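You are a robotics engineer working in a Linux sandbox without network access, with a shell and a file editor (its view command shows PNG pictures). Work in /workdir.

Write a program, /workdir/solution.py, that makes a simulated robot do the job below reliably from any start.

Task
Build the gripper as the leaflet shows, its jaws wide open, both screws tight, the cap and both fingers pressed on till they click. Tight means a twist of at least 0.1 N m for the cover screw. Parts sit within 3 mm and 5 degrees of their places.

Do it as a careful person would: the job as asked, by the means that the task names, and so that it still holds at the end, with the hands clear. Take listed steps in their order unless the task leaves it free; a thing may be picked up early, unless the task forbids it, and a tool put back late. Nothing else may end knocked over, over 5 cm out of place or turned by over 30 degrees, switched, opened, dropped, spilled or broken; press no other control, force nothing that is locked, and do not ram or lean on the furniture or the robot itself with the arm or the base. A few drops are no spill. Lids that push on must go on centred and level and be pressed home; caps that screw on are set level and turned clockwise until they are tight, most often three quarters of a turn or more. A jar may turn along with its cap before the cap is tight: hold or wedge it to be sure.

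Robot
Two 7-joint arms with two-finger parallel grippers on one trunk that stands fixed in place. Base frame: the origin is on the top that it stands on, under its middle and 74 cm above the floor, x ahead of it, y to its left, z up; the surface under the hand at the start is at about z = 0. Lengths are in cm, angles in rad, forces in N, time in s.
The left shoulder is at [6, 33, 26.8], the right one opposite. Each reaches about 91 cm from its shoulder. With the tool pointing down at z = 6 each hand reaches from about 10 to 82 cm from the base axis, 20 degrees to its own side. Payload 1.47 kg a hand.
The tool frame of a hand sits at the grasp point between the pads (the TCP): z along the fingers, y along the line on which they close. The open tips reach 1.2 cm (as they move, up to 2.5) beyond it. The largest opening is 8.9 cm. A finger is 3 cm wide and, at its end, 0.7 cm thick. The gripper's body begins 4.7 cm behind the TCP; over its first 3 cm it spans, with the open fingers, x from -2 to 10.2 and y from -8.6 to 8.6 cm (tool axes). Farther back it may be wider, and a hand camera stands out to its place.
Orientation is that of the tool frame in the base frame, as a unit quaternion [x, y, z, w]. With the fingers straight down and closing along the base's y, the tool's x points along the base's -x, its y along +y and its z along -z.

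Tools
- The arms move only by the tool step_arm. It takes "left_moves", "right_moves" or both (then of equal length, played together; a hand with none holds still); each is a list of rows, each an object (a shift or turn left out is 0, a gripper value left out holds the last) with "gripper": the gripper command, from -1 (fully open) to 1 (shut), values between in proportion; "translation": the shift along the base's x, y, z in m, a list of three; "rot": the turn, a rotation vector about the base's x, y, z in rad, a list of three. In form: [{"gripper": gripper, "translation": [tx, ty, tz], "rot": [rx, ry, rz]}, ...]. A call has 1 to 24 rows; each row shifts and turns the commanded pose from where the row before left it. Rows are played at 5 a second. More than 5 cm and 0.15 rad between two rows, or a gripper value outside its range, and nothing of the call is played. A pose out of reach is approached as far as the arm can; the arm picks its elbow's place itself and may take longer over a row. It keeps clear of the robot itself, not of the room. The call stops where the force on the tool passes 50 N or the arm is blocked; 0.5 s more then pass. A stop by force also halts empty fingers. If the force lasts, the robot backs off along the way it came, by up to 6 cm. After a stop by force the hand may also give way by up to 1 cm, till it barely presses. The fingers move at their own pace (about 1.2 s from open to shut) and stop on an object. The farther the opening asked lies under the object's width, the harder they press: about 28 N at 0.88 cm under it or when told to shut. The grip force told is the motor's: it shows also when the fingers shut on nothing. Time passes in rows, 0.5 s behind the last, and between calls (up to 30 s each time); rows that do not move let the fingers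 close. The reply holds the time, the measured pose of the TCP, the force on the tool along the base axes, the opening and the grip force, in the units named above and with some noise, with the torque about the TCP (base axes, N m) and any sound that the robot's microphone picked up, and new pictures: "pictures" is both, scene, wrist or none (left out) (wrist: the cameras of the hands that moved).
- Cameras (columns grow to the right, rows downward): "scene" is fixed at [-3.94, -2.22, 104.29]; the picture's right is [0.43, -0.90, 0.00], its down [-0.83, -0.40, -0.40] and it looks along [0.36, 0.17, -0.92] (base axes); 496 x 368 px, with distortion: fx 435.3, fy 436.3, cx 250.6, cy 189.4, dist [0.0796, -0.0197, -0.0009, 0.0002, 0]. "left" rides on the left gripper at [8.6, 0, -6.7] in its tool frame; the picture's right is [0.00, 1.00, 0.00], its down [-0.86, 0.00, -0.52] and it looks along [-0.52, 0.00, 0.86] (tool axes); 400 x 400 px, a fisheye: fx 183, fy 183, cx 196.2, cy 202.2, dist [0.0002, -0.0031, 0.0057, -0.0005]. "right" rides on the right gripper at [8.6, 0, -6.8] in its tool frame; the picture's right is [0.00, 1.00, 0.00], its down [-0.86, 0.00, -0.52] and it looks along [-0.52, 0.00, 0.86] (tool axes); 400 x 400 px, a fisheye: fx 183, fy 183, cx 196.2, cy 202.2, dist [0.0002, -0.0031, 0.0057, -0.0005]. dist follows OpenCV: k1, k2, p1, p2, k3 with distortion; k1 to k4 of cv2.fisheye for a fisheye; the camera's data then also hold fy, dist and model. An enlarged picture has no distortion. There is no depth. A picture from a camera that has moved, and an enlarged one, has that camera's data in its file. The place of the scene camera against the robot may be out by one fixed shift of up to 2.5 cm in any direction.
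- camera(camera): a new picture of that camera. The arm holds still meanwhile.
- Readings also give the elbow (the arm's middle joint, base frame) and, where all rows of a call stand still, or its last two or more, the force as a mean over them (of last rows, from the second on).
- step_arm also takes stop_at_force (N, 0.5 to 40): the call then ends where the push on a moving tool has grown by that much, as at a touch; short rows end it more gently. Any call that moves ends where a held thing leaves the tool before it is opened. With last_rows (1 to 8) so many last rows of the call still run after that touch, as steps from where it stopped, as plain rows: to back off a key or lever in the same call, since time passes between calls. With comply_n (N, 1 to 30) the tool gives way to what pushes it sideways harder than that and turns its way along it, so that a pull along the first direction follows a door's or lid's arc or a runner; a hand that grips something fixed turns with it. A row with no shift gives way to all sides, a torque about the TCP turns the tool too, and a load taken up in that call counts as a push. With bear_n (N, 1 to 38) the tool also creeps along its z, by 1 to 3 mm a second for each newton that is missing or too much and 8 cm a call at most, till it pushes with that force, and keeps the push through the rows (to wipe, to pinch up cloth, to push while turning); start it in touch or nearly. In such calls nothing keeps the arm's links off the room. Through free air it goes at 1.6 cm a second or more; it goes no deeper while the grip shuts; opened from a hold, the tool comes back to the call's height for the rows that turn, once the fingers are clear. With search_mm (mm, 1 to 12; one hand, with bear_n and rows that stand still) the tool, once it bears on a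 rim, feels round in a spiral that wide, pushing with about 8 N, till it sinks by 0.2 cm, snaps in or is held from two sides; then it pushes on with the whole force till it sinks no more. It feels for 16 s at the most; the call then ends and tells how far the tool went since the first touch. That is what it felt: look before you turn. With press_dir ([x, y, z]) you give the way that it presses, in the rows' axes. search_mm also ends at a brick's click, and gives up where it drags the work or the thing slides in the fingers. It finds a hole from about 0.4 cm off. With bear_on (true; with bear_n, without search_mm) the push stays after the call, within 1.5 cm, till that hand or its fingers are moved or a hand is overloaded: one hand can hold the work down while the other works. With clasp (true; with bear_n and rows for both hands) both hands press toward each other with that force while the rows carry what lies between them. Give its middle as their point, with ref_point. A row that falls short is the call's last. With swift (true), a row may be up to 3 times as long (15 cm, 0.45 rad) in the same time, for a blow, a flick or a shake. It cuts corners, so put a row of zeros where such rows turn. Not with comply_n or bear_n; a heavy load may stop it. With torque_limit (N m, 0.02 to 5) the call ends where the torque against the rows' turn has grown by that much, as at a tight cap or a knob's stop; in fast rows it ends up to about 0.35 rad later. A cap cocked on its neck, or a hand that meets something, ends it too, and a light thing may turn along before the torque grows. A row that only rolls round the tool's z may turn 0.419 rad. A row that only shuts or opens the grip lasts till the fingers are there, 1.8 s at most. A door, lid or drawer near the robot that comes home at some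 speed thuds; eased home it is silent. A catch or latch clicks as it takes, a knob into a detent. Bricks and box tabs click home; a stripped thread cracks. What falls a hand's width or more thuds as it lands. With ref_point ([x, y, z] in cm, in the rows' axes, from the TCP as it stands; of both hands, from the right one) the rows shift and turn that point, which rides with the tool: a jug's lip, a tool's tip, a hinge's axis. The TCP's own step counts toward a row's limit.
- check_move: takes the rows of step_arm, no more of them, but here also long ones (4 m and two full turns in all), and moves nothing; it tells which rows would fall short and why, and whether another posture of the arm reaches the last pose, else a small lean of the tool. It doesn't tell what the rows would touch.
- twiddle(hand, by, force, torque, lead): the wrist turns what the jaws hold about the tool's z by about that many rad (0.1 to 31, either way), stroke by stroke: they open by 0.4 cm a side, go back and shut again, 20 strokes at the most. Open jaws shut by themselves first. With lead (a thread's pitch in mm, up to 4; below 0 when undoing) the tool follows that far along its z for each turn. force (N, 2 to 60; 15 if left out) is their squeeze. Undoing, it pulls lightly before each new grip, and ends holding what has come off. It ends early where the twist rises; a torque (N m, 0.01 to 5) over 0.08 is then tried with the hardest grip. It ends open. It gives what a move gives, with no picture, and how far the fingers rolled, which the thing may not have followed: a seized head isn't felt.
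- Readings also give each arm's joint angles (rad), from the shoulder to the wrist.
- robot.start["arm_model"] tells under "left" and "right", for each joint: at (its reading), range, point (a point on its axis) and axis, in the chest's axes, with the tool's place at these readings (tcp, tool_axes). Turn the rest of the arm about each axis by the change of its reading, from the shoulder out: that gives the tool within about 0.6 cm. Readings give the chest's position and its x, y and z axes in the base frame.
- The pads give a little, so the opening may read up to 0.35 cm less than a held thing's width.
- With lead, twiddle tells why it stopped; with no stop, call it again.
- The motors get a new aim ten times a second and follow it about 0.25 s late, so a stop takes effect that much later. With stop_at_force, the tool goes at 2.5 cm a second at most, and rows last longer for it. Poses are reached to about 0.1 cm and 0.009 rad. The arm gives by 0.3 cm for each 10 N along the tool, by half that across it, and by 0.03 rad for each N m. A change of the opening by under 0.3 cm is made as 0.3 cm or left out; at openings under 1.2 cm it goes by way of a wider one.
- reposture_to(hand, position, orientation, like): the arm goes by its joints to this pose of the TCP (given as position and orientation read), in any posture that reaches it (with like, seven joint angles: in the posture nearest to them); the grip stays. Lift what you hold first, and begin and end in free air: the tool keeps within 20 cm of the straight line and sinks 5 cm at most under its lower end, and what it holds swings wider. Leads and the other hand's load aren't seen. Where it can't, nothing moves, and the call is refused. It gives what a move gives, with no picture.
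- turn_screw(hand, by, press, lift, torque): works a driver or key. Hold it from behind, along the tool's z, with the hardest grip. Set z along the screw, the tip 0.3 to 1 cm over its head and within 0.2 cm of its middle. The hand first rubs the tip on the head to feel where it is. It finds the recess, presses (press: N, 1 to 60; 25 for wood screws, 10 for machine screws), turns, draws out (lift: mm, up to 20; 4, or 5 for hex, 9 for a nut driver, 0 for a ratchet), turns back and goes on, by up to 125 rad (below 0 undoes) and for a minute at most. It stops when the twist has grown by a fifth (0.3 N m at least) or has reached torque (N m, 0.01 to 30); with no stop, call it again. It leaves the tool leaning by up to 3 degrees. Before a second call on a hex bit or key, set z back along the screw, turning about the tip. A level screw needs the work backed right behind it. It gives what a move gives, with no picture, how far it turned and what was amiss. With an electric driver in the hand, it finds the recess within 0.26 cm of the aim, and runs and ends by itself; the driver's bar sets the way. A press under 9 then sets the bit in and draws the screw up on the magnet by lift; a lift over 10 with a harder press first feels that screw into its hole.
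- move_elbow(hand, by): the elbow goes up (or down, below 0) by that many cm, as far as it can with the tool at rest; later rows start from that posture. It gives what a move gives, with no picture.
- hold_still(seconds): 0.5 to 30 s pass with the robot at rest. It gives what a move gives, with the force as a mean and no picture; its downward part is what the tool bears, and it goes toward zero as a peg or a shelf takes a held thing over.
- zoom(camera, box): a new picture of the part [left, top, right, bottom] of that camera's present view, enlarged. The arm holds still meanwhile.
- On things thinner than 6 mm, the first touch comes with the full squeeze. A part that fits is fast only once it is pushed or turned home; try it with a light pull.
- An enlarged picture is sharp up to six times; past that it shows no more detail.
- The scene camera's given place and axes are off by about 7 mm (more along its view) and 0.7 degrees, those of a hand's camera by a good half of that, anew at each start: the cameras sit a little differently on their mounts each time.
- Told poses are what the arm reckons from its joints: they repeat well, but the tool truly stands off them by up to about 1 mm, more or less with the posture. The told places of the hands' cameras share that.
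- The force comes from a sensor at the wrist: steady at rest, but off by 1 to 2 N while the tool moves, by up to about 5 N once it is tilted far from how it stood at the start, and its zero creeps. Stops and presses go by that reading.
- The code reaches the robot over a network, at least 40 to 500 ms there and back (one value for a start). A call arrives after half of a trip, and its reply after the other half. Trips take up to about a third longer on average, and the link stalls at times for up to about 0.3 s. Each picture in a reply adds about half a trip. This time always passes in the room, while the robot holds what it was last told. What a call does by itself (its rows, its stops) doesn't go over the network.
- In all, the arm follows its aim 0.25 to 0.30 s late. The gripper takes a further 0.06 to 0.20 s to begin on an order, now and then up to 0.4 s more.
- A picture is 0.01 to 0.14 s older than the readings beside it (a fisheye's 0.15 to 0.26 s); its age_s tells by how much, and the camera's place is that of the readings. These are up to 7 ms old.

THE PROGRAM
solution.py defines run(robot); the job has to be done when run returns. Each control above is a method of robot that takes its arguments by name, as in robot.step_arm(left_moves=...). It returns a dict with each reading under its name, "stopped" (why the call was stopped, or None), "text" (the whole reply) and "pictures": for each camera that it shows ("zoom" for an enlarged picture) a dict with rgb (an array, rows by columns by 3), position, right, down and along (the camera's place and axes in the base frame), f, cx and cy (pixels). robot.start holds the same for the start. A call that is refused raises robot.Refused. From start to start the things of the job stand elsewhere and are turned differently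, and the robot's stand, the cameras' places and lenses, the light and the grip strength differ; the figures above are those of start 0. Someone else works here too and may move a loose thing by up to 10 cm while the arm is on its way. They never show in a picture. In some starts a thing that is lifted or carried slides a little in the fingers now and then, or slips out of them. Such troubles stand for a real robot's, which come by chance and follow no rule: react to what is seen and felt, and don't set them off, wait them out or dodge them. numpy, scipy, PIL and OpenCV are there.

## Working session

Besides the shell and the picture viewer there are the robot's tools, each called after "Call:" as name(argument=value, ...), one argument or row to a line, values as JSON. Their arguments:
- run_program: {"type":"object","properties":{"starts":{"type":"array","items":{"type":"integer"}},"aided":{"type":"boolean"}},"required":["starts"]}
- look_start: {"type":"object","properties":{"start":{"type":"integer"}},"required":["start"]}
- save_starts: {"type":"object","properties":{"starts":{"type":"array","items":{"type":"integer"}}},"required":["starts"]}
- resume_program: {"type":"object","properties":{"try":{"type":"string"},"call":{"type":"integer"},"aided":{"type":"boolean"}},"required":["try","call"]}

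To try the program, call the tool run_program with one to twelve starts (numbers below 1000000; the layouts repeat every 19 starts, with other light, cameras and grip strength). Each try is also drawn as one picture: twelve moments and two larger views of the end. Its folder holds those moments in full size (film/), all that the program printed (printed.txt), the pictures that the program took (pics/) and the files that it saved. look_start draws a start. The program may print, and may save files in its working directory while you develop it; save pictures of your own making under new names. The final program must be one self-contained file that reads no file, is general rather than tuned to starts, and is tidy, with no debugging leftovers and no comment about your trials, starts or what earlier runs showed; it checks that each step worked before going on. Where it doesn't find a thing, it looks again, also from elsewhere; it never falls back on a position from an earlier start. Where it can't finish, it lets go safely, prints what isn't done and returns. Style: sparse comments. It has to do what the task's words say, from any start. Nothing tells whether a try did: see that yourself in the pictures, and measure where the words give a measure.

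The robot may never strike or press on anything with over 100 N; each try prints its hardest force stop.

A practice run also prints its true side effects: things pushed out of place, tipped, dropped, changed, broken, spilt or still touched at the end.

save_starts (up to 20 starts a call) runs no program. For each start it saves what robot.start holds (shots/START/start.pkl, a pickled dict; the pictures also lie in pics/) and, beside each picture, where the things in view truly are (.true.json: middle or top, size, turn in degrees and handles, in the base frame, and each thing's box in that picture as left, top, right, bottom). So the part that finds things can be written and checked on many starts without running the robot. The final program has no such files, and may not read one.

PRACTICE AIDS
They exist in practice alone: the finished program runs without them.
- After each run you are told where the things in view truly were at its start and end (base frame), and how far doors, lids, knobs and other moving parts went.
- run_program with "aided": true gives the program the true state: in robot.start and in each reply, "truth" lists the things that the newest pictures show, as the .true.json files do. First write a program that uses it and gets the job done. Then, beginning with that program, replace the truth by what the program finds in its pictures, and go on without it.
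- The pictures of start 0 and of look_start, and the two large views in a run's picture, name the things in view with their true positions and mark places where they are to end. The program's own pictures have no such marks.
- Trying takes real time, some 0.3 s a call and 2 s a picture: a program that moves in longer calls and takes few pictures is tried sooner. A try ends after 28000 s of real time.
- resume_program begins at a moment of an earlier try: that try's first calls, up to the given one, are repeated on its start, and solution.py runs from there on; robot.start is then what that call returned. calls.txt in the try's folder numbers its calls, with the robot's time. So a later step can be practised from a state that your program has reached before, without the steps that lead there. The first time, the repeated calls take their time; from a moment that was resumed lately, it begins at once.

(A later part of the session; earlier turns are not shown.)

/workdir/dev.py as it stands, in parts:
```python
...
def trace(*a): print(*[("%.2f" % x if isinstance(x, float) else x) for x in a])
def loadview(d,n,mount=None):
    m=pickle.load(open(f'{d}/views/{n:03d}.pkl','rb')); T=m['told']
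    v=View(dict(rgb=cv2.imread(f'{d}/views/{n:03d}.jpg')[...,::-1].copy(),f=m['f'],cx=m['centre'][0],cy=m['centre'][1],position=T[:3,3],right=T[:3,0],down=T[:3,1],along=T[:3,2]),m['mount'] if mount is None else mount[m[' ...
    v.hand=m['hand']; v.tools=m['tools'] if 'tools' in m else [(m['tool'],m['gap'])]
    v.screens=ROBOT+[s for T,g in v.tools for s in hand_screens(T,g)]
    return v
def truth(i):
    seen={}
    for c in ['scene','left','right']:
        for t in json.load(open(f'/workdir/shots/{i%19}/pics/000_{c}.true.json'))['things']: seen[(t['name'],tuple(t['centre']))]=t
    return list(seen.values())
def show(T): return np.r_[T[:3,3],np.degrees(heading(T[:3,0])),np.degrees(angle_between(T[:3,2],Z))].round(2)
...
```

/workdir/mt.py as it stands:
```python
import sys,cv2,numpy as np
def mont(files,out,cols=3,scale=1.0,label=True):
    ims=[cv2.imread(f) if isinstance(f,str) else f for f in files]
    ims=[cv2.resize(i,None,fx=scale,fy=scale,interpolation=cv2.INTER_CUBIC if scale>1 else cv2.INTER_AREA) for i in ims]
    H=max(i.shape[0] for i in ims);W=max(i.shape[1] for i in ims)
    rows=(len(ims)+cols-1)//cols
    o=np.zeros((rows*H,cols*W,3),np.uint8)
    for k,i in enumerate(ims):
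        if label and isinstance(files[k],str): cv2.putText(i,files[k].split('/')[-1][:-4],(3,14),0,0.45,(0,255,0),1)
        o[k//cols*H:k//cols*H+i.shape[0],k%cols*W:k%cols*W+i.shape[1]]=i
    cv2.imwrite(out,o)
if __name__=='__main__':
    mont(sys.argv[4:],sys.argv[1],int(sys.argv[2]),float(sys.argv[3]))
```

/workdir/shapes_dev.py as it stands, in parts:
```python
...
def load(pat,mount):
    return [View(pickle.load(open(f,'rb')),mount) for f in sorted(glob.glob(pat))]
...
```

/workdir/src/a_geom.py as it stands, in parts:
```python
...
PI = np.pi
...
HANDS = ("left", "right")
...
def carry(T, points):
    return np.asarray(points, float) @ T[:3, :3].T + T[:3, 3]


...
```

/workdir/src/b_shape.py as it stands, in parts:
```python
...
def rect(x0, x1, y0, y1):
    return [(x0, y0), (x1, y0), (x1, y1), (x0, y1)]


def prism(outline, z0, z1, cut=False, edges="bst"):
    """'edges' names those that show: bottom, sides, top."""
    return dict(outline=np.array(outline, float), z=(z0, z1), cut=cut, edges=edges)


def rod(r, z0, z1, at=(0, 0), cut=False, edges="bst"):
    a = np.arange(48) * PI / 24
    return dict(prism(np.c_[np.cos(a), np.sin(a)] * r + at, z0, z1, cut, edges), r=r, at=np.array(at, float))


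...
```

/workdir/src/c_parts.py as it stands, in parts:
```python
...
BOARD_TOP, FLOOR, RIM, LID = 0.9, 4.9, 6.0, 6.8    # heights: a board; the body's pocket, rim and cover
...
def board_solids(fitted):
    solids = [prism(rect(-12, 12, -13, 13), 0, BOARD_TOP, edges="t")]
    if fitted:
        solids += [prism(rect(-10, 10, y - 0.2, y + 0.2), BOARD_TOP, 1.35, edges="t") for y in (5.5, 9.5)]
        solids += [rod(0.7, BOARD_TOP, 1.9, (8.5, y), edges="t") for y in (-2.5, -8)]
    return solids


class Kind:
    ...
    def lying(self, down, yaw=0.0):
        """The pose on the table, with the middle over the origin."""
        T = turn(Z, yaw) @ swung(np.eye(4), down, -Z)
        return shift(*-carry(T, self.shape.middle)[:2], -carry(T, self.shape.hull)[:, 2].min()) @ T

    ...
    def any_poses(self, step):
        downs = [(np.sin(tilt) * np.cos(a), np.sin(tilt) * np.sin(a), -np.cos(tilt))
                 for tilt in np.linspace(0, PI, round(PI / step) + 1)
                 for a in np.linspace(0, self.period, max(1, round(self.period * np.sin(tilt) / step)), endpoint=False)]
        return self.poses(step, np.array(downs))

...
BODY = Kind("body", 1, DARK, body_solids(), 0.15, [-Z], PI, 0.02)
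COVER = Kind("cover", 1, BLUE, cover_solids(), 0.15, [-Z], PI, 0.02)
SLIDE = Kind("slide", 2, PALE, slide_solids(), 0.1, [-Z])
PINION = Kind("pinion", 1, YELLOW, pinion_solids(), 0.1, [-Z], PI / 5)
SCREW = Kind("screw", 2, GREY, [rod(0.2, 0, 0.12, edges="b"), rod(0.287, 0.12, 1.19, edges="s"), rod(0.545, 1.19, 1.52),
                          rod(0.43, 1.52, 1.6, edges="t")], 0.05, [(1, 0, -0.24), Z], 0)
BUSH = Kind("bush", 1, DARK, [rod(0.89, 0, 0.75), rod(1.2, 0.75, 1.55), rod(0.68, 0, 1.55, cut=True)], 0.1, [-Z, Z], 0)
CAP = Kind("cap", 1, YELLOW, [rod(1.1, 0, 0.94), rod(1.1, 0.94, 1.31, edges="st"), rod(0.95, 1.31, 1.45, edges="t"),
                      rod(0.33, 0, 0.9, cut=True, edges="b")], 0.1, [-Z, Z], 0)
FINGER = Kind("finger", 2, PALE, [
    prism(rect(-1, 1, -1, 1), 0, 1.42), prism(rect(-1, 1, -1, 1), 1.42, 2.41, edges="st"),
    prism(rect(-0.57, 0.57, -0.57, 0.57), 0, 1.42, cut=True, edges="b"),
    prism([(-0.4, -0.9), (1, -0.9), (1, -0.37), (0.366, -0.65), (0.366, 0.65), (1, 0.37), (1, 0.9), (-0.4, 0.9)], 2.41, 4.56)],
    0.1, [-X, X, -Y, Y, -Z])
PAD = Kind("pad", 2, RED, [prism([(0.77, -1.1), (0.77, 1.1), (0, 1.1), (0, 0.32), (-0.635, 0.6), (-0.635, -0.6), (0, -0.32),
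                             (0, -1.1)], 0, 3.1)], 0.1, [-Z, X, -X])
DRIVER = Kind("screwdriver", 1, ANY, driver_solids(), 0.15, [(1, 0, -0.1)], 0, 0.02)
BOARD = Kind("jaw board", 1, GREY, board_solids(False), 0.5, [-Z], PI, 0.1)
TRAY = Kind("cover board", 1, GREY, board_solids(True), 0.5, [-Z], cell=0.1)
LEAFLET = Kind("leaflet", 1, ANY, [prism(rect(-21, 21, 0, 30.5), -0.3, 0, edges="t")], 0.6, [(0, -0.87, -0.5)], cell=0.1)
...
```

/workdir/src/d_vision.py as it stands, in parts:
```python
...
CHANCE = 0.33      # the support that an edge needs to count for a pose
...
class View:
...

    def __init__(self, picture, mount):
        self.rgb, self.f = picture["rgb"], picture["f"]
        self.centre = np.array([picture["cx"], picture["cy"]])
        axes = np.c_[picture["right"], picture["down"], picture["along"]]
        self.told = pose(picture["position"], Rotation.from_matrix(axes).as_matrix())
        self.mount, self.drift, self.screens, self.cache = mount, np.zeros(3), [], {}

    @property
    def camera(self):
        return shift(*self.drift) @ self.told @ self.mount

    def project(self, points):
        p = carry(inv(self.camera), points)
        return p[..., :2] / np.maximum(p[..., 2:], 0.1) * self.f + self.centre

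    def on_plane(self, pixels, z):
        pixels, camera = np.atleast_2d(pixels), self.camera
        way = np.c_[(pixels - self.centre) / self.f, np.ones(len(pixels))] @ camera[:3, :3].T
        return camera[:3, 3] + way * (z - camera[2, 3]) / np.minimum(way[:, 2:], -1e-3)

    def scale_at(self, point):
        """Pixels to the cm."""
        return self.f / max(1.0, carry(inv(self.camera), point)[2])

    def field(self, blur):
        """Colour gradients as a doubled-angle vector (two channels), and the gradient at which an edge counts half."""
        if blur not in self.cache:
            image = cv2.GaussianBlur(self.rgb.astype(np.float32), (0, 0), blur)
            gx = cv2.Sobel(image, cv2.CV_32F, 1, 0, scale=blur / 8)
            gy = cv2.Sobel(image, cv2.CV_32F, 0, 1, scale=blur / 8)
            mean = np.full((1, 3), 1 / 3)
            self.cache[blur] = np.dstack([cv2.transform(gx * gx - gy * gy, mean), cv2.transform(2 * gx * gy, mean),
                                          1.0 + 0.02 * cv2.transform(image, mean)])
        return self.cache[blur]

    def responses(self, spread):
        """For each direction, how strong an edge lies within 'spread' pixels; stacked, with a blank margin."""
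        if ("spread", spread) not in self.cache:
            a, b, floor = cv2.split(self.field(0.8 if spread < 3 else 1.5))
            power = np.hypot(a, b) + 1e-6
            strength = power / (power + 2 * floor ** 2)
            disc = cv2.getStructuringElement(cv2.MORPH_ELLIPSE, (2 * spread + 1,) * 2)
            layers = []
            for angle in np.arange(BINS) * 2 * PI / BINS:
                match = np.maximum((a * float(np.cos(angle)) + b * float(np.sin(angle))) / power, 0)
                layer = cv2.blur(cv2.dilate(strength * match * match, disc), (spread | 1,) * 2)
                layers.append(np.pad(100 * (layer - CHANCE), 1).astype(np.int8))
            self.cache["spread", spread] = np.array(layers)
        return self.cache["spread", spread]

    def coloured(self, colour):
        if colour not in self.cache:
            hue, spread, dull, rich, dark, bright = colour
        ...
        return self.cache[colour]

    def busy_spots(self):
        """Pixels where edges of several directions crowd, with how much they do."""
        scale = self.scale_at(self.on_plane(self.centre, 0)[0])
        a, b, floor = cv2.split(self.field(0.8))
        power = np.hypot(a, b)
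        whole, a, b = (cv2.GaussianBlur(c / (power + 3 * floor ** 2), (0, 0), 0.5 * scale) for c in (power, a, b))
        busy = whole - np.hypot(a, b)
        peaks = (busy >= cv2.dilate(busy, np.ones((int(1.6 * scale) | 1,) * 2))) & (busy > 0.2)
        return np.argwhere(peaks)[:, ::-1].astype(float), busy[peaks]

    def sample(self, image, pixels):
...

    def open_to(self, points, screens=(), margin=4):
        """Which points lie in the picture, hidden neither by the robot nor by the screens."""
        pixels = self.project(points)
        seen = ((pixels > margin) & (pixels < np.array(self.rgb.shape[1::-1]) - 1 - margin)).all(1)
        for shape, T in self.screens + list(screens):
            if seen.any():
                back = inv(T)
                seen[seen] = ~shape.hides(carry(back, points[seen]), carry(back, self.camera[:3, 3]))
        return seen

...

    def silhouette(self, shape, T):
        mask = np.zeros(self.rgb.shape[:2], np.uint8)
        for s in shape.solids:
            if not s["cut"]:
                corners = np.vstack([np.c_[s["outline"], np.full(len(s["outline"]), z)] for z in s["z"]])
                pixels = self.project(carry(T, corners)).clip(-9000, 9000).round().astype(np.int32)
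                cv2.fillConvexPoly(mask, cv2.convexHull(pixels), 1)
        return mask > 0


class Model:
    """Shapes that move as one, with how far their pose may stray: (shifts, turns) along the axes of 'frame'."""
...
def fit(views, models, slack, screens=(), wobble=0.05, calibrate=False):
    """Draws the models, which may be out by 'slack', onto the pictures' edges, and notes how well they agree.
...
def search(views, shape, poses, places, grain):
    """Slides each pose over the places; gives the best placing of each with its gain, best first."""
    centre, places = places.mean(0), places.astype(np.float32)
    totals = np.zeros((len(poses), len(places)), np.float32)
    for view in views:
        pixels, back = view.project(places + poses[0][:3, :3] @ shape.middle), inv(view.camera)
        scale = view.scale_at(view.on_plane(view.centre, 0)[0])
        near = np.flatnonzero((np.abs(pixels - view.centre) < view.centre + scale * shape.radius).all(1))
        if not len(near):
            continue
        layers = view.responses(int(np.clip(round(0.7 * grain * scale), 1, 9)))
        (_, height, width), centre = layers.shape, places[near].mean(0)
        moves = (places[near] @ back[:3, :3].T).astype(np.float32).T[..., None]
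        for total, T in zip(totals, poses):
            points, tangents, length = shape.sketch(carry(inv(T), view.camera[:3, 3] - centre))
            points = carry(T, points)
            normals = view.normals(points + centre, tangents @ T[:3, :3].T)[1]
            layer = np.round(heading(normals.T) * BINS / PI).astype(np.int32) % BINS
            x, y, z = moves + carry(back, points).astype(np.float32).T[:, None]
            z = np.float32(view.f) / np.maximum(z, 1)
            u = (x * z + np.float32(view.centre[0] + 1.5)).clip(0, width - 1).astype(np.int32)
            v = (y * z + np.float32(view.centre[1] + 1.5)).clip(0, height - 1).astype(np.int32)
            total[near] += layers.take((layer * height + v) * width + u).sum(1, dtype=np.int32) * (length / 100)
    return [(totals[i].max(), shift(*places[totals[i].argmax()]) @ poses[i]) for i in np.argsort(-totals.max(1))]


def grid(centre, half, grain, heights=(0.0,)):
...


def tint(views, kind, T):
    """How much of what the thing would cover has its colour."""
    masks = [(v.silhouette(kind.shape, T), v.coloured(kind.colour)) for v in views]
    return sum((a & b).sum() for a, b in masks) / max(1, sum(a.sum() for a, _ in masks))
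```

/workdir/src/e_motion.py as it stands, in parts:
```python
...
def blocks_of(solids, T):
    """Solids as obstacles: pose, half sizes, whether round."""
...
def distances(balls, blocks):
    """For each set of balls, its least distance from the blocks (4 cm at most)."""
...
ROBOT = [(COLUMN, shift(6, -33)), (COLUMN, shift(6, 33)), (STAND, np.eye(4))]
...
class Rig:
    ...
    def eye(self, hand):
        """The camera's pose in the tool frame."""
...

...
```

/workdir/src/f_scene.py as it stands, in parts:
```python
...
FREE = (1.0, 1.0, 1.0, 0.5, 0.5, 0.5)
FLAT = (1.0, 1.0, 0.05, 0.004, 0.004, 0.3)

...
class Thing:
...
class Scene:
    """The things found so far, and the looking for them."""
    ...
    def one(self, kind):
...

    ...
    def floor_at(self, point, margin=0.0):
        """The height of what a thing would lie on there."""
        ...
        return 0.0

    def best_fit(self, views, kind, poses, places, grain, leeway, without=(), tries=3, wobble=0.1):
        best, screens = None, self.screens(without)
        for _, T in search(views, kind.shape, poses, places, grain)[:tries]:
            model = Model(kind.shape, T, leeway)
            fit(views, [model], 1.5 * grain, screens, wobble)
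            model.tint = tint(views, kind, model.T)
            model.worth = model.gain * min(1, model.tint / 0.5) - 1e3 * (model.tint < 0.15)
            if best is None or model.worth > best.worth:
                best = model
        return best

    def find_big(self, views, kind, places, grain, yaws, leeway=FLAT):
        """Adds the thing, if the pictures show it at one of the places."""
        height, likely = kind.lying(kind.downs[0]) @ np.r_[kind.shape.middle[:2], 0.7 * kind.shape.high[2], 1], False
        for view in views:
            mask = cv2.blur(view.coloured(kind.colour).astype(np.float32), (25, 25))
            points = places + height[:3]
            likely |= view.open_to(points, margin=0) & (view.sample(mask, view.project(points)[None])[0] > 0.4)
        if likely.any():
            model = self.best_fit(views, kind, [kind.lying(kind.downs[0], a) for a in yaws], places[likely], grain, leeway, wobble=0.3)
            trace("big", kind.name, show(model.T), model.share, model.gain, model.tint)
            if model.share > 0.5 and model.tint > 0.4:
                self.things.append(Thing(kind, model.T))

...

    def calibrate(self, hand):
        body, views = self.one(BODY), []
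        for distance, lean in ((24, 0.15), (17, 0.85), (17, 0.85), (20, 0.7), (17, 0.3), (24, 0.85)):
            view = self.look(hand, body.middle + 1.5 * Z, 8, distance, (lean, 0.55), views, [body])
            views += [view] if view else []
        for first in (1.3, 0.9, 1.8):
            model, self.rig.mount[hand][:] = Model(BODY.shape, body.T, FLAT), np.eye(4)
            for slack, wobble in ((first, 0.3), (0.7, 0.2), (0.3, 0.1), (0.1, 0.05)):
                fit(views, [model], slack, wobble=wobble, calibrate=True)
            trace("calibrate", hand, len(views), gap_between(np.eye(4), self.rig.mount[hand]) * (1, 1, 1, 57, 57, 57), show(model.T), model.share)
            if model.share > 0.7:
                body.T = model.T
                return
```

```bash
cd /workdir && python3 - <<'E'
s=open('src/f_scene.py').read()
s=s.replace('''            mask = cv2.blur(view.coloured(kind.colour).astype(np.float32), (25, 25))
''','''            mask = cv2.blur(view.coloured(kind.colour).astype(np.float32), (int(9 * kind.shape.radius),) * 2)
''').replace("[None])[0] > 0.4)","[None])[0] > 0.3)")
open('src/f_scene.py','w').write(s)
E
python3 t3.py runs/012_start0 runs/012_start2 runs/012_start8
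```

```text
big leaflet [ 53.2    7.47   0.12 -90.32  60.17] 0.90 139.53 1.00
big body [32.39  8.23 -0.04 77.96  0.08] 0.88 117.52 0.89
big cover board [ 36.74 -16.51  -0.01 -90.23   0.03] 0.73 233.98 0.87
big jaw board [ 36.63  36.38  -0.03 -89.91   0.06] 0.75 140.73 1.00
big cover [ 35.28 -13.54   0.75  89.8    0.35] 0.95 90.90 0.93
big screwdriver [ 44.43 -26.33   0.42  92.11  78.83] 0.81 66.63 1.00
times 13.3 27.1
  bush    [ 34.9 -33.6   0.7] [-0.  3.] sh 0.84 w 8.8 tint 0.97 OK 0.1 73.0 0
  bush    [ 9.2 37.1  0.6] [ -0. 172.] sh 0.52 w 4.1 tint 0.58 FALSE
  bush    [10.9 78.3  0.7] [-0. 12.] sh 0.51 w 3.7 tint 0.85 FALSE
  bush    [ 11.6 -32.1   0.7] [-0.  3.] sh 0.48 w 2.3 tint 0.41 FALSE
  bush    [ 2.1 78.9  0.6] [  0. 173.] sh 0.46 w 3.2 tint 0.70 FALSE
  bush    [ 6.4 78.4  0.7] [ 0. 10.] sh 0.44 w 2.2 tint 0.75 FALSE
  cap     [22.6  2.4  1.5] [-0.  9.] sh 0.73 w 9.0 tint 0.77 OK 0.8 144.0 0
  finger  [32.2 13.   1.1] [81. 86.] sh 0.80 w 4.5 tint 0.59 FALSE
  finger  [42.1 31.3  1.7] [110.  81.] sh 0.77 w 9.3 tint 0.98 OK 0.6 -12.0 90
  finger  [30.  21.9  1.1] [-137.  102.] sh 0.72 w 10.6 tint 0.89 OK 0.3 -112.0 106
  finger  [24.1 38.4  0.8] [ 1. 97.] sh 0.64 w 8.4 tint 0.93 FALSE
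  finger  [ 24.3 -14.3   1.7] [ 1. 93.] sh 0.63 w 9.0 tint 0.91 FALSE
  finger  [ 23.9 -18.8   0.3] [-1. 98.] sh 0.60 w 8.3 tint 0.89 FALSE
  finger  [  5.4 -38.1   2.3] [-100.    3.] sh 0.58 w 9.1 tint 0.98 FALSE
  finger  [ 45.1 -23.    1.9] [180.  92.] sh 0.57 w 6.6 tint 0.98 FALSE
  finger  [ 5.2 37.9  2.5] [13.  1.] sh 0.57 w 6.4 tint 0.98 FALSE
  finger  [23.3 36.1  2.3] [87.  4.] sh 0.57 w 10.8 tint 0.77 FALSE
  finger  [47.1 -5.4  1.1] [90. 90.] sh 0.56 w 5.9 tint 0.86 FALSE
  finger  [-16.9 -56.1   2.4] [-76.   3.] sh 0.55 w 4.7 tint 0.35 FALSE
  finger  [ 10.2 -29.6   1. ] [49. 77.] sh 0.53 w 8.4 tint 0.89 FALSE
  finger  [ 53.4 -11.4   1.1] [171.  87.] sh 0.53 w 5.5 tint 0.93 FALSE
  finger  [ 3.5 28.1  0.1] [-110.   89.] sh 0.52 w 5.4 tint 1.00 FALSE
  finger  [26.3 -5.6  0.7] [91. 92.] sh 0.51 w 5.0 tint 0.93 FALSE
  finger  [16.1 75.9  0.4] [-1. 89.] sh 0.51 w 7.4 tint 0.62 FALSE
  finger  [26.4 47.5  1.5] [89. 79.] sh 0.48 w 3.4 tint 0.89 FALSE
  finger  [11.  34.6  0.7] [20. 89.] sh 0.47 w 5.0 tint 0.81 FALSE
  finger  [ 25.5 -55.7   1. ] [90. 91.] sh 0.46 w 3.3 tint 1.00 FALSE
  finger  [35.4  5.8  1.5] [-19.  87.] sh 0.43 w 2.4 tint 0.50 FALSE
  finger  [13.  79.7  1. ] [95. 88.] sh 0.43 w 2.4 tint 0.32 FALSE
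  finger  [29.3  1.9  0.8] [78. 90.] sh 0.43 w 0.6 tint 0.55 FALSE
  finger  [21.6  4.6  0.9] [-41.  92.] sh 0.42 w 2.9 tint 0.88 FALSE
  pad     [44.  18.3  1.4] [-158.    0.] sh 0.82 w 5.4 tint 0.89 OK 0.3 -158.0 0
  pad     [14.7 79.5  0.9] [-33.  93.] sh 0.56 w 5.2 tint 0.38 FALSE
  pinion  [14.6 -6.1  1.7] [17.  1.] sh 0.69 w 20.0 tint 0.65 OK 0.4 -56.0 0
  screw   [ 2.5 37.   0.4] [26. 66.] sh 0.92 w 1.7 tint 1.00 FALSE
  screw   [  2.4 -28.7   0.4] [26. 68.] sh 0.91 w 1.4 tint 1.00 FALSE
  screw   [  2.7 -37.5   0.5] [-123.   80.] sh 0.80 w 2.2 tint 1.00 FALSE
  screw   [ 24.5 -14.5   0.6] [ -0. 177.] sh 0.73 w 2.5 tint 1.00 FALSE
  screw   [41.4  4.9  0.3] [-50.  76.] sh 0.70 w 3.4 tint 0.97 OK 0.1 129.0 75
  screw   [ 5.9 78.8  0.8] [  0. 174.] sh 0.69 w 3.1 tint 0.84 FALSE
  screw   [21.8  6.4 -0.1] [25. 73.] sh 0.67 w 3.6 tint 0.88 OK 0.9 -37.0 75
  screw   [  8.4 -37.9   0.7] [44. 90.] sh 0.65 w 2.8 tint 1.00 FALSE
  screw   [ 8.4 28.5  0.3] [-65.  61.] sh 0.62 w 2.1 tint 1.00 FALSE
  screw   [53.5 22.9  0.5] [-2. 70.] sh 0.61 w 2.0 tint 1.00 FALSE
  screw   [ 43.8 -26.2   0.4] [ 1. 83.] sh 0.60 w 1.8 tint 0.99 FALSE
  screw   [ 50.6 -55.4   0.2] [-0. 73.] sh 0.54 w 1.7 tint 0.89 FALSE
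  screw   [ 45.8 -26.1   0.9] [49. 89.] sh 0.51 w 1.5 tint 1.00 FALSE
  screw   [49.1 48.5  0.4] [-0. 82.] sh 0.51 w 1.5 tint 0.60 FALSE
  screw   [ -4.7 -54.1   0.1] [87. 97.] sh 0.49 w 1.4 tint 1.00 FALSE
  screw   [17.4 38.9 -0. ] [-99.  77.] sh 0.47 w 1.3 tint 1.00 FALSE
  screw   [ 50.5 -57.4   0.3] [-12.  72.] sh 0.46 w 1.1 tint 0.87 FALSE
  screw   [24.5 32.3  0.5] [-87.  69.] sh 0.46 w 1.2 tint 1.00 FALSE
  screw   [ 49.1 -28.2   1.3] [-0. 82.] sh 0.44 w 0.9 tint 0.73 FALSE
  slide   [29.7 41.7  2.7] [-90.   2.] sh 0.89 w 23.3 tint 0.88 OK 0.3 -90.0 0
  slide   [21.4 37.7  2.1] [-10.   8.] sh 0.80 w 35.7 tint 0.82 OK 0.3 -11.0 9
  slide   [31.   4.8  2.5] [-13.   3.] sh 0.69 w 3.3 tint 0.58 FALSE
  slide   [21.5 34.7  0.7] [175.   3.] sh 0.53 w 13.4 tint 0.85 FALSE
  slide   [ 5.  29.9  0.9] [79.  9.] sh 0.49 w 3.9 tint 0.99 FALSE
  slide   [-19.6 -54.9   1.6] [9. 3.] sh 0.45 w 3.5 tint 0.59 FALSE
big leaflet [ 42.64   4.85   0.15 -89.96  60.32] 0.90 138.87 1.00
big body [23.75  8.13  0.04 87.85  0.39] 0.86 223.73 0.75
big cover board [ 27.01 -21.8   -0.01 -90.31   0.03] 0.77 181.74 0.79
big jaw board [ 41.24   7.45   0.   -88.07   0.01] 0.33 0.38 0.55
big cover [ 25.29 -18.84   0.61  89.65   2.38] 0.90 201.20 0.92
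big screwdriver [ 34.28 -31.79   0.78 111.96  82.2 ] 0.89 38.17 1.00
times 7.5 19.0
  bush    [34.2 -0.   0.8] [0. 0.] sh 0.83 w 8.7 tint 0.82 OK 0.4 77.0 0
  bush    [26.1 10.9  0.8] [ -1. 171.] sh 0.68 w 2.4 tint 0.98 FALSE
  bush    [21.3 40.1  0.5] [  0. 172.] sh 0.59 w 5.0 tint 0.37 FALSE
  bush    [26.8  5.6  1.3] [  0. 178.] sh 0.48 w 2.8 tint 0.83 FALSE
  cap     [ 12.2 -39.9   0.6] [-0.  4.] sh 0.76 w 9.7 tint 0.95 OK 0.3 -121.0 0
  cap     [-9.6 75.5  0.6] [ -1. 164.] sh 0.44 w 1.9 tint 0.42 FALSE
  finger  [29.8 25.4  1.7] [-37.  84.] sh 0.85 w 13.0 tint 1.00 OK 0.4 -126.0 90
  finger  [39.8  9.5  1.3] [111.  86.] sh 0.79 w 9.4 tint 0.82 OK 0.4 -102.0 90
  finger  [43.6 -3.1  1.4] [180.  81.] sh 0.65 w 7.2 tint 0.99 FALSE
  finger  [ 43.6 -14.4   1.8] [180.  84.] sh 0.61 w 7.5 tint 0.95 FALSE
  finger  [26.4  8.1  1.1] [-1. 86.] sh 0.57 w 2.2 tint 0.31 FALSE
  finger  [  5.7 -38.5   1.9] [-99.   9.] sh 0.53 w 8.0 tint 0.94 FALSE
  finger  [ 33.7 -29.7   1.1] [72. 88.] sh 0.47 w 3.8 tint 0.79 FALSE
  finger  [ 37.2 -10.8   2.4] [85. 81.] sh 0.45 w 3.5 tint 0.96 FALSE
  finger  [ 11.3 -31.3   0.6] [29. 90.] sh 0.44 w 4.3 tint 0.74 FALSE
  pad     [33.4 13.3  2.1] [63.  1.] sh 0.81 w 7.3 tint 0.85 OK 0.6 63.0 0
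  pinion  [29.  -5.5  1.5] [6. 1.] sh 0.70 w 16.8 tint 0.54 OK 0.4 -102.0 0
  screw   [ 22.3 -42.9   0.2] [12. 73.] sh 0.80 w 4.9 tint 0.58 OK 0.4 -170.0 75
  screw   [  8.4 -27.9   0.3] [-50.  60.] sh 0.75 w 2.5 tint 0.97 FALSE
  screw   [ 21.6 -34.1   1.2] [ -1. 166.] sh 0.74 w 2.6 tint 0.90 OK 0.7 -113.0 28
  screw   [  2.8 -37.8   0.4] [-124.   76.] sh 0.68 w 2.5 tint 1.00 FALSE
  screw   [ 3.6 72.8  0.3] [ 1. 72.] sh 0.64 w 3.0 tint 1.00 FALSE
  screw   [  8.4 -38.2   0.5] [80. 91.] sh 0.64 w 2.5 tint 0.98 FALSE
  screw   [-0.3 72.9  0.3] [ 2. 61.] sh 0.61 w 2.5 tint 1.00 FALSE
  screw   [13.9 30.1  0.3] [12. 79.] sh 0.60 w 2.9 tint 0.94 FALSE
  screw   [ 14.5 -19.9   1.3] [12. 77.] sh 0.59 w 2.7 tint 0.88 FALSE
  screw   [ 14.6 -23.2   0.3] [-87.  72.] sh 0.58 w 2.2 tint 1.00 FALSE
  screw   [ 39.4 -10.3   1.1] [ 1. 86.] sh 0.57 w 2.0 tint 0.74 FALSE
  screw   [39.7 43.   0.2] [21. 86.] sh 0.56 w 1.9 tint 0.71 FALSE
  screw   [ 14.7 -18.1   0.8] [-79.  98.] sh 0.55 w 1.9 tint 1.00 FALSE
  screw   [14.1 33.5  0.6] [12. 73.] sh 0.54 w 2.1 tint 0.92 FALSE
  screw   [39.4 20.1 -0.2] [-19.  86.] sh 0.53 w 1.6 tint 0.78 FALSE
  screw   [ 39.5 -33.2  -0.1] [-17.  85.] sh 0.52 w 1.6 tint 0.73 FALSE
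  screw   [ 15.  -25.5   1.2] [80. 92.] sh 0.52 w 1.7 tint 1.00 FALSE
  screw   [ 8.3 36.6  0.3] [14. 75.] sh 0.52 w 0.9 tint 1.00 FALSE
  screw   [14.3 35.7  1. ] [12. 77.] sh 0.46 w 1.3 tint 0.88 FALSE
  screw   [31.1 27.6  0.2] [124.  81.] sh 0.45 w 0.9 tint 0.83 FALSE
  screw   [13.9 29.1  0.5] [12. 79.] sh 0.45 w 1.2 tint 0.92 FALSE
  screw   [ 36.1 -31.4   1.2] [ 0. 70.] sh 0.44 w 1.1 tint 1.00 FALSE
  slide   [22.6  3.6  1.5] [88.  5.] sh 0.92 w 2.9 tint 0.81 FALSE
  slide   [20.  37.2  2.7] [-92.   2.] sh 0.76 w 31.9 tint 0.90 OK 0.3 -91.0 0
  slide   [19.  48.5  2.1] [-130.    0.] sh 0.75 w 24.1 tint 0.60 OK 0.5 -130.0 0
  slide   [44.8 17.7  2.4] [-88.  14.] sh 0.63 w 9.0 tint 0.95 FALSE
  slide   [44.9 22.4  2. ] [-90.   7.] sh 0.60 w 4.0 tint 0.84 FALSE
  slide   [44.9  2.7  2.3] [-89.  11.] sh 0.60 w 7.3 tint 0.83 FALSE
  slide   [24.9  8.6  1.9] [-170.    2.] sh 0.46 w 1.7 tint 0.62 FALSE
big leaflet [ 51.64 -20.87   0.15 -90.21  60.25] 0.94 129.40 1.00
big body [ 37.39 -22.46   0.02  88.25   0.16] 0.93 100.59 0.88
big cover board [ 36.71 -46.4   -0.   -89.97   0.04] 0.74 252.72 0.88
big jaw board [ 36.88   6.46   0.   -89.83   0.03] 0.82 161.06 0.99
big cover [ 35.14 -43.48   0.77  89.99   0.97] 0.93 97.96 0.94
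big screwdriver [ 44.46 -56.28   0.45 113.19  81.19] 0.83 66.71 1.00
times 8.8 24.3
  bush    [ 39.7 -54.    1.7] [0. 3.] sh 0.85 w 9.0 tint 1.00 OK 0.2 99.0 0
  bush    [ 7.5 36.5  0.7] [ 0. 10.] sh 0.45 w 0.5 tint 0.34 FALSE
  cap     [ 20.1 -62.4   0.4] [0. 2.] sh 0.77 w 9.1 tint 0.89 OK 0.4 114.0 0
  finger  [20.9 -4.5  1. ] [ 7. 89.] sh 0.83 w 17.7 tint 0.86 OK 0.2 -118.0 90
  finger  [ 19.8 -15.    1.1] [118.  90.] sh 0.77 w 14.8 tint 0.87 OK 0.2 145.0 90
  finger  [ 53.7 -40.7   2. ] [-91.  87.] sh 0.70 w 6.0 tint 1.00 FALSE
  finger  [ 24.4 -48.9   2.4] [-1. 97.] sh 0.67 w 9.6 tint 0.99 FALSE
  finger  [24.4  4.1  2.2] [ -1. 101.] sh 0.67 w 9.2 tint 0.99 FALSE
  finger  [ 24.3 -44.3   2.2] [ 1. 85.] sh 0.64 w 9.1 tint 1.00 FALSE
  finger  [24.1  8.6  0.2] [ 1. 92.] sh 0.61 w 8.3 tint 1.00 FALSE
  finger  [ 45.  -54.4   1.9] [180.  87.] sh 0.56 w 7.7 tint 0.91 FALSE
  finger  [ 46.9 -56.1   2. ] [180.  87.] sh 0.50 w 4.9 tint 1.00 FALSE
  finger  [ 52.8 -28.2   1.1] [178.  97.] sh 0.48 w 3.8 tint 0.94 FALSE
  finger  [50.6 -3.3  1.6] [-180.   97.] sh 0.48 w 2.8 tint 0.35 FALSE
  finger  [ 50.3 -36.5   2.2] [176.  70.] sh 0.48 w 5.9 tint 0.46 FALSE
  finger  [26.7 19.4  1. ] [-90.  92.] sh 0.44 w 3.7 tint 0.68 FALSE
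  finger  [67.9 -0.6  1.3] [-22.  75.] sh 0.43 w 3.8 tint 0.98 FALSE
  finger  [10.7 -0.1  0.7] [-42.  84.] sh 0.42 w 4.0 tint 0.77 FALSE
  pad     [37.6 18.2  2.6] [-71.   1.] sh 0.83 w 5.5 tint 0.90 OK 0.3 -71.0 0
  pad     [ 38.7 -11.8   1.4] [-134.    1.] sh 0.80 w 5.1 tint 0.88 OK 0.2 -134.0 0
  pinion  [ 23.1 -54.5   2.2] [28.  6.] sh 0.63 w 17.6 tint 0.63 OK 0.4 -114.0 35
  pinion  [ 22.6 -54.4   1. ] [9. 0.] sh 0.54 w 11.1 tint 0.65 OK 0.9 -114.0 35
  screw   [ 24.2 -47.9   0.2] [-74.  73.] sh 0.81 w 5.0 tint 1.00 FALSE
  screw   [ 28.6 -27.1   0.3] [124.  78.] sh 0.80 w 4.0 tint 0.93 OK 0.2 -17.0 76
  screw   [52.7  0.1  0.1] [-60.  93.] sh 0.67 w 1.6 tint 0.92 FALSE
  screw   [11.1 32.4  0.5] [15. 59.] sh 0.58 w 2.1 tint 1.00 FALSE
  screw   [ 52.2 -40.8   0.1] [110.  95.] sh 0.57 w 0.8 tint 1.00 FALSE
  screw   [ 24.3 -45.5   0.2] [74. 79.] sh 0.57 w 2.1 tint 1.00 FALSE
  screw   [ 5.1 47.9  0.2] [ 4. 86.] sh 0.54 w 2.2 tint 0.98 FALSE
  screw   [  2.7 -29.2   0.5] [ 1. 72.] sh 0.53 w 0.5 tint 1.00 FALSE
  screw   [ 9.3 47.9  0.2] [11. 87.] sh 0.53 w 2.1 tint 1.00 FALSE
  screw   [13.8 48.   0.3] [ 0. 67.] sh 0.53 w 2.0 tint 0.92 FALSE
  screw   [49.6 -4.8  0.1] [99. 96.] sh 0.52 w 1.6 tint 1.00 FALSE
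  screw   [49.  18.   0.5] [87. 79.] sh 0.51 w 1.5 tint 0.94 FALSE
  screw   [ 49.1 -58.    0.3] [ 2. 76.] sh 0.47 w 1.2 tint 1.00 FALSE
  screw   [ 0.9 47.7  0. ] [-0. 71.] sh 0.47 w 1.3 tint 0.99 FALSE
  screw   [12.5  1.5  0.6] [ 0. 67.] sh 0.47 w 1.4 tint 1.00 FALSE
  screw   [  7.8 -38.3   0.4] [12. 72.] sh 0.46 w 0.8 tint 1.00 FALSE
  screw   [39.4 19.   0.4] [-86.  83.] sh 0.45 w 0.8 tint 0.36 FALSE
  screw   [ 1.8 51.2  0.4] [12. 75.] sh 0.45 w 1.1 tint 0.68 FALSE
  screw   [13.5  4.6  0.7] [11. 70.] sh 0.45 w 1.2 tint 0.92 FALSE
  screw   [-17.6  73.7   0.5] [14. 77.] sh 0.44 w 1.1 tint 0.99 FALSE
  screw   [12.4  3.1  0.4] [-0. 67.] sh 0.43 w 0.9 tint 1.00 FALSE
  screw   [ 24.  -59.    0.1] [80. 87.] sh 0.42 w 0.8 tint 1.00 FALSE
  slide   [30.  11.8  2.9] [-90.   1.] sh 0.87 w 27.6 tint 0.90 OK 0.4 -90.0 0
  slide   [54.4 -2.6  2.5] [-79.  14.] sh 0.70 w 5.4 tint 1.00 FALSE
  slide   [ 54.  -22.6   1.3] [-86.  10.] sh 0.61 w 6.9 tint 0.74 FALSE
  slide   [ 44.4 -39.5   0.9] [-88.  14.] sh 0.58 w 2.6 tint 0.36 FALSE
  slide   [ 7.6 29.2  1.1] [10.  8.] sh 0.51 w 3.2 tint 1.00 FALSE
  slide   [ 42.5 -54.5   2.4] [-175.   10.] sh 0.43 w 6.5 tint 0.83 FALSE
  slide   [26.1  7.5  2.4] [-82.   6.] sh 0.43 w 6.8 tint 1.00 FALSE
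```

```bash
cd /workdir && python3 - <<'E'
s=open('src/d_vision.py').read()
s=s.replace('''        self.mount, self.drift, self.screens, self.cache = mount, np.zeros(3), [], {}
''','''        self.mount, self.drift, self.screens, self.cache = mount, np.zeros(3), [], {}
        self.blank = np.zeros(self.rgb.shape[:2], bool)
''')
s=s.replace('''                layers.append(np.pad(100 * (layer - CHANCE), 1).astype(np.int8))
''','''                layers.append(np.pad(100 * (layer - CHANCE) * ~self.blank, 1).astype(np.int8))
''')
s=s.replace('''    def busy_spots(self):''','''    def foreign(self):
        """Pixels that stand out from their wider surroundings."""
        if "foreign" not in self.cache:
            ground = cv2.medianBlur(self.rgb, int(6 * self.ground_scale) | 1) + np.float32(15)
            ratio = np.log((cv2.blur(self.rgb, (3, 3)) + np.float32(15)) / ground)
            self.cache["foreign"] = (np.abs(ratio.mean(2)) > 0.17) | (np.ptp(ratio, axis=2) > 0.12)
        return self.cache["foreign"]

    def blot(self, solids, T):
        """Leaves what these solids cover out of all further searches."""
        self.blank = self.blank | grown(self.silhouette(solids, T), 0.35 * self.ground_scale)
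        self.cache = {key: value for key, value in self.cache.items() if not isinstance(key, int)}

    def busy_spots(self):''')
s=s.replace('''        scale = self.scale_at(self.on_plane(self.centre, 0)[0])
        a, b, floor = cv2.split(self.field(0.8))
        power = np.hypot(a, b)
        whole, a, b = (cv2.GaussianBlur(c / (power + 3 * floor ** 2), (0, 0), 0.5 * scale) for c in (power, a, b))
''','''        scale, (a, b, floor) = self.ground_scale, cv2.split(self.field(0.8))
        power = np.hypot(a, b)
        whole, a, b = (cv2.GaussianBlur(c * ~self.blank / (power + 3 * floor ** 2), (0, 0), 0.5 * scale) for c in (power, a, b))
''')
s=s.replace('''    def field(self, blur):''','''    @property
    def ground_scale(self):
        return self.scale_at(self.on_plane(self.centre, 0)[0])

    def field(self, blur):''')
s=s.replace('("spread", spread)','spread').replace('["spread", spread]','[spread]')
s=s.replace('''        scale = view.scale_at(view.on_plane(view.centre, 0)[0])
''','''        scale = view.ground_scale
''')
s=s.replace('''.all(1)
        for shape, T in self.screens + list(screens):''','''.all(1)
        seen[seen] = ~self.blank[tuple(pixels[seen].astype(int).T[::-1])]
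        for shape, T in self.screens + list(screens):''')
s=s.replace('''    def silhouette(self, shape, T):
        mask = np.zeros(self.rgb.shape[:2], np.uint8)
        for s in shape.solids:
            if not s["cut"]:
                corners = np.vstack([np.c_[s["outline"], np.full(len(s["outline"]), z)] for z in s["z"]])
                pixels = self.project(carry(T, corners)).clip(-9000, 9000).round().astype(np.int32)
                cv2.fillConvexPoly(mask, cv2.convexHull(pixels), 1)
''','''    def silhouette(self, solids, T):
        mask = np.zeros(self.rgb.shape[:2], np.uint8)
        for s in solids:
            corners = carry(T, np.vstack([np.c_[s["outline"], np.full(len(s["outline"]), z)] for z in s["z"]]))
            if not s["cut"] and carry(inv(self.camera), corners)[:, 2].min() > 1:
                cv2.fillConvexPoly(mask, cv2.convexHull(self.project(corners).round().astype(np.int32)), 1)
''')
a=s.index('def tint(')
s=s[:a]+'''def grown(mask, pixels):
    return cv2.dilate(mask.astype(np.uint8), cv2.getStructuringElement(cv2.MORPH_ELLIPSE, (int(2 * pixels) | 1,) * 2)) > 0


def tint(views, kind, T, alone=False):
    """How much of what the thing would cover has its colour; if it lies alone, also how well it stands out."""
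    counts = np.array([0, 1, 0, 1])
    for view in views:
        covered, coloured = view.silhouette(kind.bulk, T), view.coloured(kind.colour) & ~view.blank
        if alone:
            ring = grown(covered, 0.9 * view.ground_scale) & ~grown(covered, 0.35 * view.ground_scale) & ~view.blank
            coloured = coloured & view.foreign()
            counts[2:] += (ring & coloured).sum(), ring.sum()
        counts[:2] += (covered & coloured).sum(), (covered & ~view.blank).sum() + 0.3 * (covered & view.blank).sum() // 1
    return counts[0] / counts[1] - counts[2] / counts[3]

'''
s=s.replace("counts = np.array([0, 1, 0, 1])","counts = np.array([0, 1.0, 0, 1.0])").replace(".sum() // 1",".sum()")
open('src/d_vision.py','w').write(s)

s=open('src/c_parts.py').read()
s=s.replace('''    solids = [prism(rect(-12, 12, -13, 13), 0, BOARD_TOP, edges="t")]
''','''    solids = [prism(rect(-12, 12, -13, 13), 0, BOARD_TOP, edges="t"), prism(rect(-4.5, 4.5, -12.9, -11.85), 0, BOARD_TOP, edges="t")]
''')
s=s.replace('''        solids += [prism(rect(-10, 10, y - 0.2, y + 0.2), BOARD_TOP, 1.35, edges="t") for y in (5.5, 9.5)]
        solids += [rod(0.7, BOARD_TOP, 1.9, (8.5, y), edges="t") for y in (-2.5, -8)]
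''','''        solids += [rod(0.7, BOARD_TOP, 1.9, (8.5, y), edges="t") for y in (-2.5, -8)]
        solids += [prism(rect(-10, 10, y - 0.2, y + 0.2), BOARD_TOP, 1.35, edges="t") for y in (5.5, 9.5)]
''')
s=s.replace("[(1, 0, -0.1)], 0, 0.02","[(1, 0, -0.09)], 0, 0.02").replace("board_solids(False), 0.5, [-Z], PI, 0.1","board_solids(False), 0.5, [-Z], cell=0.1")
open('src/c_parts.py','w').write(s)

s=open('src/f_scene.py').read()
a=s.index('    def best_fit('); b=s.index('    def calibrate(')
s=s[:a]+'''    def best_fit(self, views, kind, poses, places, grain, leeway, screens=(), tries=3, wobble=0.1, alone=False):
        best = None
        for _, T in search(views, kind.shape, poses, places, grain)[:tries]:
            model = Model(kind.shape, T, leeway)
            fit(views, [model], 1.5 * grain, screens, wobble)
            model.tint = tint(views, kind, model.T, alone)
            model.worth = model.gain * min(1, model.tint / 0.5) - 1e3 * (model.tint < 0.15)
            if best is None or model.worth > best.worth:
                best = model
        return best

    def find_big(self, views, kind, places, grain, yaws):
        """Adds the thing, if the pictures show it at one of the places."""
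        height, likely = kind.lying(kind.downs[0]) @ np.r_[kind.shape.middle[:2], 0.7 * kind.shape.high[2], 1], False
        for view in views:
            mask = cv2.blur(np.float32(view.coloured(kind.colour) & ~view.blank), (int(9 * kind.shape.radius),) * 2)
            points = places + height[:3]
            likely |= view.open_to(points, margin=0) & (view.sample(mask, view.project(points)[None])[0] > 0.3)
        if likely.any():
            model = self.best_fit(views, kind, [kind.lying(kind.downs[0], a) for a in yaws], places[likely], grain, FLAT, wobble=0.3)
            trace("big", kind.name, show(model.T), model.share, model.gain, model.tint)
            if model.share > 0.5 and model.tint > 0.4:
                self.things.append(Thing(kind, model.T))

    def blot(self, views, things):
        for view, thing in itertools.product(views, things):
            view.blot(thing.kind.bulk[1:4] if thing.kind in (BOARD, TRAY) else thing.kind.bulk, thing.T)

    def guess(self, views, kind, point, half, leeway, screens=(), anyhow=False, alone=False):
        """The likeliest pose of such a thing with its middle near the point."""
        grain = np.clip(kind.shape.radius / 12, 0.1, 0.35) * (1.5 if anyhow else 1)
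        floors = sorted({self.floor_at(point, margin) for margin in (-half - 1, half + 1)})
        poses = kind.any_poses(0.35) if anyhow else kind.poses(np.clip(2 * grain / kind.shape.radius, 0.06, 0.3))
        return self.best_fit(views, kind, poses, grid(point, half, grain, floors), grain, leeway, screens, 6 if anyhow else 2, alone=alone)

    def candidates(self, views, kinds):
        """What may be things of these kinds in the pictures, the likeliest first, none overlapping another."""
        spots, found, done, kept, middle = [], [], [], [], self.one(LEAFLET).T[:3, 3]
        for view in views:
            pixels, busy = view.busy_spots()
            points = view.on_plane(pixels, 1.2)
            within = (points[:, 0] > -6) & (points[:, 0] < middle[0] + 21) & (np.abs(points[:, 1] - middle[1]) < 60)
            spots += zip(busy[within], points[within])

        def overlap(points, kind, model):
            return (distances(np.c_[points, np.zeros(len(points))][:, None], blocks_of(kind.bulk, model.T)) < 0.5).mean()

        for _, point in sorted(spots, key=lambda s: -s[0]):
            if any(norm(point - p) < 0.9 for p in done) or any(m.sure > 0.55 and overlap(point[None], k, m) for k, m in found):
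                continue
            done.append(point)
            near = sorted((v for v in views if v.open_to(point + 0.7 * np.array([X, -X, Y, -Y]), margin=10).mean() > 0.4),
                          key=lambda v: np.abs(v.project(point) - v.centre).max())[:2]
            for kind in kinds if near else ():
                (u, v), r = near[0].project(point).astype(int), int(near[0].scale_at(point))
                if (near[0].coloured(kind.colour) & near[0].foreign())[max(0, v - r):v + r, max(0, u - r):u + r].mean() > 0.05:
                    model = self.guess(near, kind, point, 0.85 * kind.shape.radius, LYING, alone=True)
                    model.worth, model.sure = model.worth / len(near), model.share * min(1, model.tint / 0.6)
                    if model.share > 0.42 and model.tint > 0.2:
                        found.append((kind, model))
        for kind, model in sorted(found, key=lambda f: -f[1].worth * f[1].sure):
            if all(overlap(carry(model.T, kind.shape.points[::5]), k, m) < 0.4 for k, m in kept):
                kept.append((kind, model))
        return sorted(kept, key=lambda f: -f[1].sure)

'''+s[b:]
s=s.replace("FLAT = (","LYING = (1.0, 1.0, 0.2, 0.1, 0.1, 0.5)\nFLAT = (")
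open('src/f_scene.py','w').write(s)
E
cat > t3.py <<'E'
from dev import *
import time,sys,dev
dev.trace=lambda *a:None
SMALL=(SLIDE,PINION,SCREW,BUSH,CAP,FINGER,PAD)
for d in sys.argv[1:]:
    i=int(d.split('start')[1]); t0=time.time()
    M={h:np.eye(4) for h in HANDS}
    A=[loadview(d,n,M) for n in range(1,27)]; wide=[A[0],A[13]]; V=A[1:13]+A[14:]
    sc=Scene(None)
    sc.find_big(wide,LEAFLET,grid((58,0),(16,45),1.2),1.2,np.arange(-3,4)*0.07-PI/2)
    sc.blot(V,sc.things)
    for v in V:
        for shape,T in ROBOT: v.blot(shape.solids[:2],T)
    sc.find_big(V,BODY,grid((32,0),(20,45),0.5),0.5,np.arange(32)*PI/32)
    if d!='runs/012_start2':
        for h,m in pickle.load(open(d+'/mounts.pkl','rb')).items(): M[h][:]=m
    sc.find_big(V,TRAY,grid((35,0),(20,60),1),1,np.arange(-6,7)*0.07-PI/2)
    P=grid((35,0),(20,60),1); P=P[norm(P-sc.one(TRAY).T[:3,3],axis=1)>20]
    sc.find_big(V,BOARD,P,1,np.arange(-6,7)*0.07-PI/2)
    sc.find_big(V,COVER,grid((35,0),(25,60),0.5,(0.9,)),0.5,np.arange(32)*PI/32)
    sc.find_big(V,DRIVER,grid(sc.one(TRAY).middle,11,0.5,(0.9,)),0.5,np.arange(96)*PI/48)
    sc.blot(V,sc.things)
    t1=time.time()
    C=sc.candidates(V,SMALL)
    print(d,'times %.1f %.1f'%(t1-t0,time.time()-t1),len(sc.things))
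    L=truth(i)
    for kind in SMALL:
        txt=''
        for k,m in [c for c in C if c[0] is kind][:kind.count+2]:
            c=carry(m.T,k.shape.middle); t=min(L,key=lambda t:norm(t['centre']-c))
            ok=norm(t['centre']-c)<1.5 and t['name'].endswith(k.name)
            txt+=' | %.2f*%.2f '%(m.share,m.tint)+('ok %.1f'%norm(t['centre']-c) if ok else 'FALSE %.0f,%.0f'%tuple(c[:2]))
        if txt.count('ok')<kind.count or 'FALSE' in txt or os.environ.get('ALL'): print('  %-7s'%kind.name,txt,'MISSING' if txt.count('ok')<kind.count else '')
    if os.environ.get('PIC'): mont([(v.rgb[...,::-1]*np.where(v.blank,0.3,np.where(v.foreign(),1.3,0.8))[...,None]).clip(0,255).astype(np.uint8) for v in V],'v/a.png',6,0.75)
E
ALL=1 PIC=1 python3 t3.py runs/012_start0 runs/012_start2 runs/012_start8
```

```text
Traceback (most recent call last):
  File "/workdir/t3.py", line 17, in <module>
    sc.find_big(V,TRAY,grid((35,0),(20,60),1),1,np.arange(-6,7)*0.07-PI/2)
    ~~~~~~~~~~~^^^^^^^^^^^^^^^^^^^^^^^^^^^^^^^^^^^^^^^^^^^^^^^^^^^^^^^^^^^
  File "/workdir/src/f_scene.py", line 123, in find_big
    model = self.best_fit(views, kind, [kind.lying(kind.downs[0], a) for a in yaws], places[likely], grain, FLAT, wobble=0.3)
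  File "/workdir/src/f_scene.py", line 108, in best_fit
    fit(views, [model], 1.5 * grain, screens, wobble)
    ~~~^^^^^^^^^^^^^^^^^^^^^^^^^^^^^^^^^^^^^^^^^^^^^^
  File "/workdir/src/d_vision.py", line 209, in fit
    miss, strength, weight = view.nearest_edges(pixels, normals, blur, reach)
                             ~~~~~~~~~~~~~~~~~~^^^^^^^^^^^^^^^^^^^^^^^^^^^^^^
  File "/workdir/src/d_vision.py", line 125, in nearest_edges
    field = sum(self.sample(self.field(blur), spots + k * side) for k in (-1, 0, 1)) / 3
            ~~~^^^^^^^^^^^^^^^^^^^^^^^^^^^^^^^^^^^^^^^^^^^^^^^^^^^^^^^^^^^^^^^^^^^^^
  File "/workdir/src/d_vision.py", line 125, in <genexpr>
    field = sum(self.sample(self.field(blur), spots + k * side) for k in (-1, 0, 1)) / 3
                ~~~~~~~~~~~^^^^^^^^^^^^^^^^^^^^^^^^^^^^^^^^^^^^
  File "/workdir/src/d_vision.py", line 98, in sample
    found = cv2.remap(image, flat, None, cv2.INTER_LINEAR, borderMode=cv2.BORDER_REPLICATE)
cv2.error: OpenCV(4.12.0) /io/opencv/modules/imgproc/src/imgwarp.cpp:1807: error: (-215:Assertion failed) ifunc != 0 in function 'remap'
```

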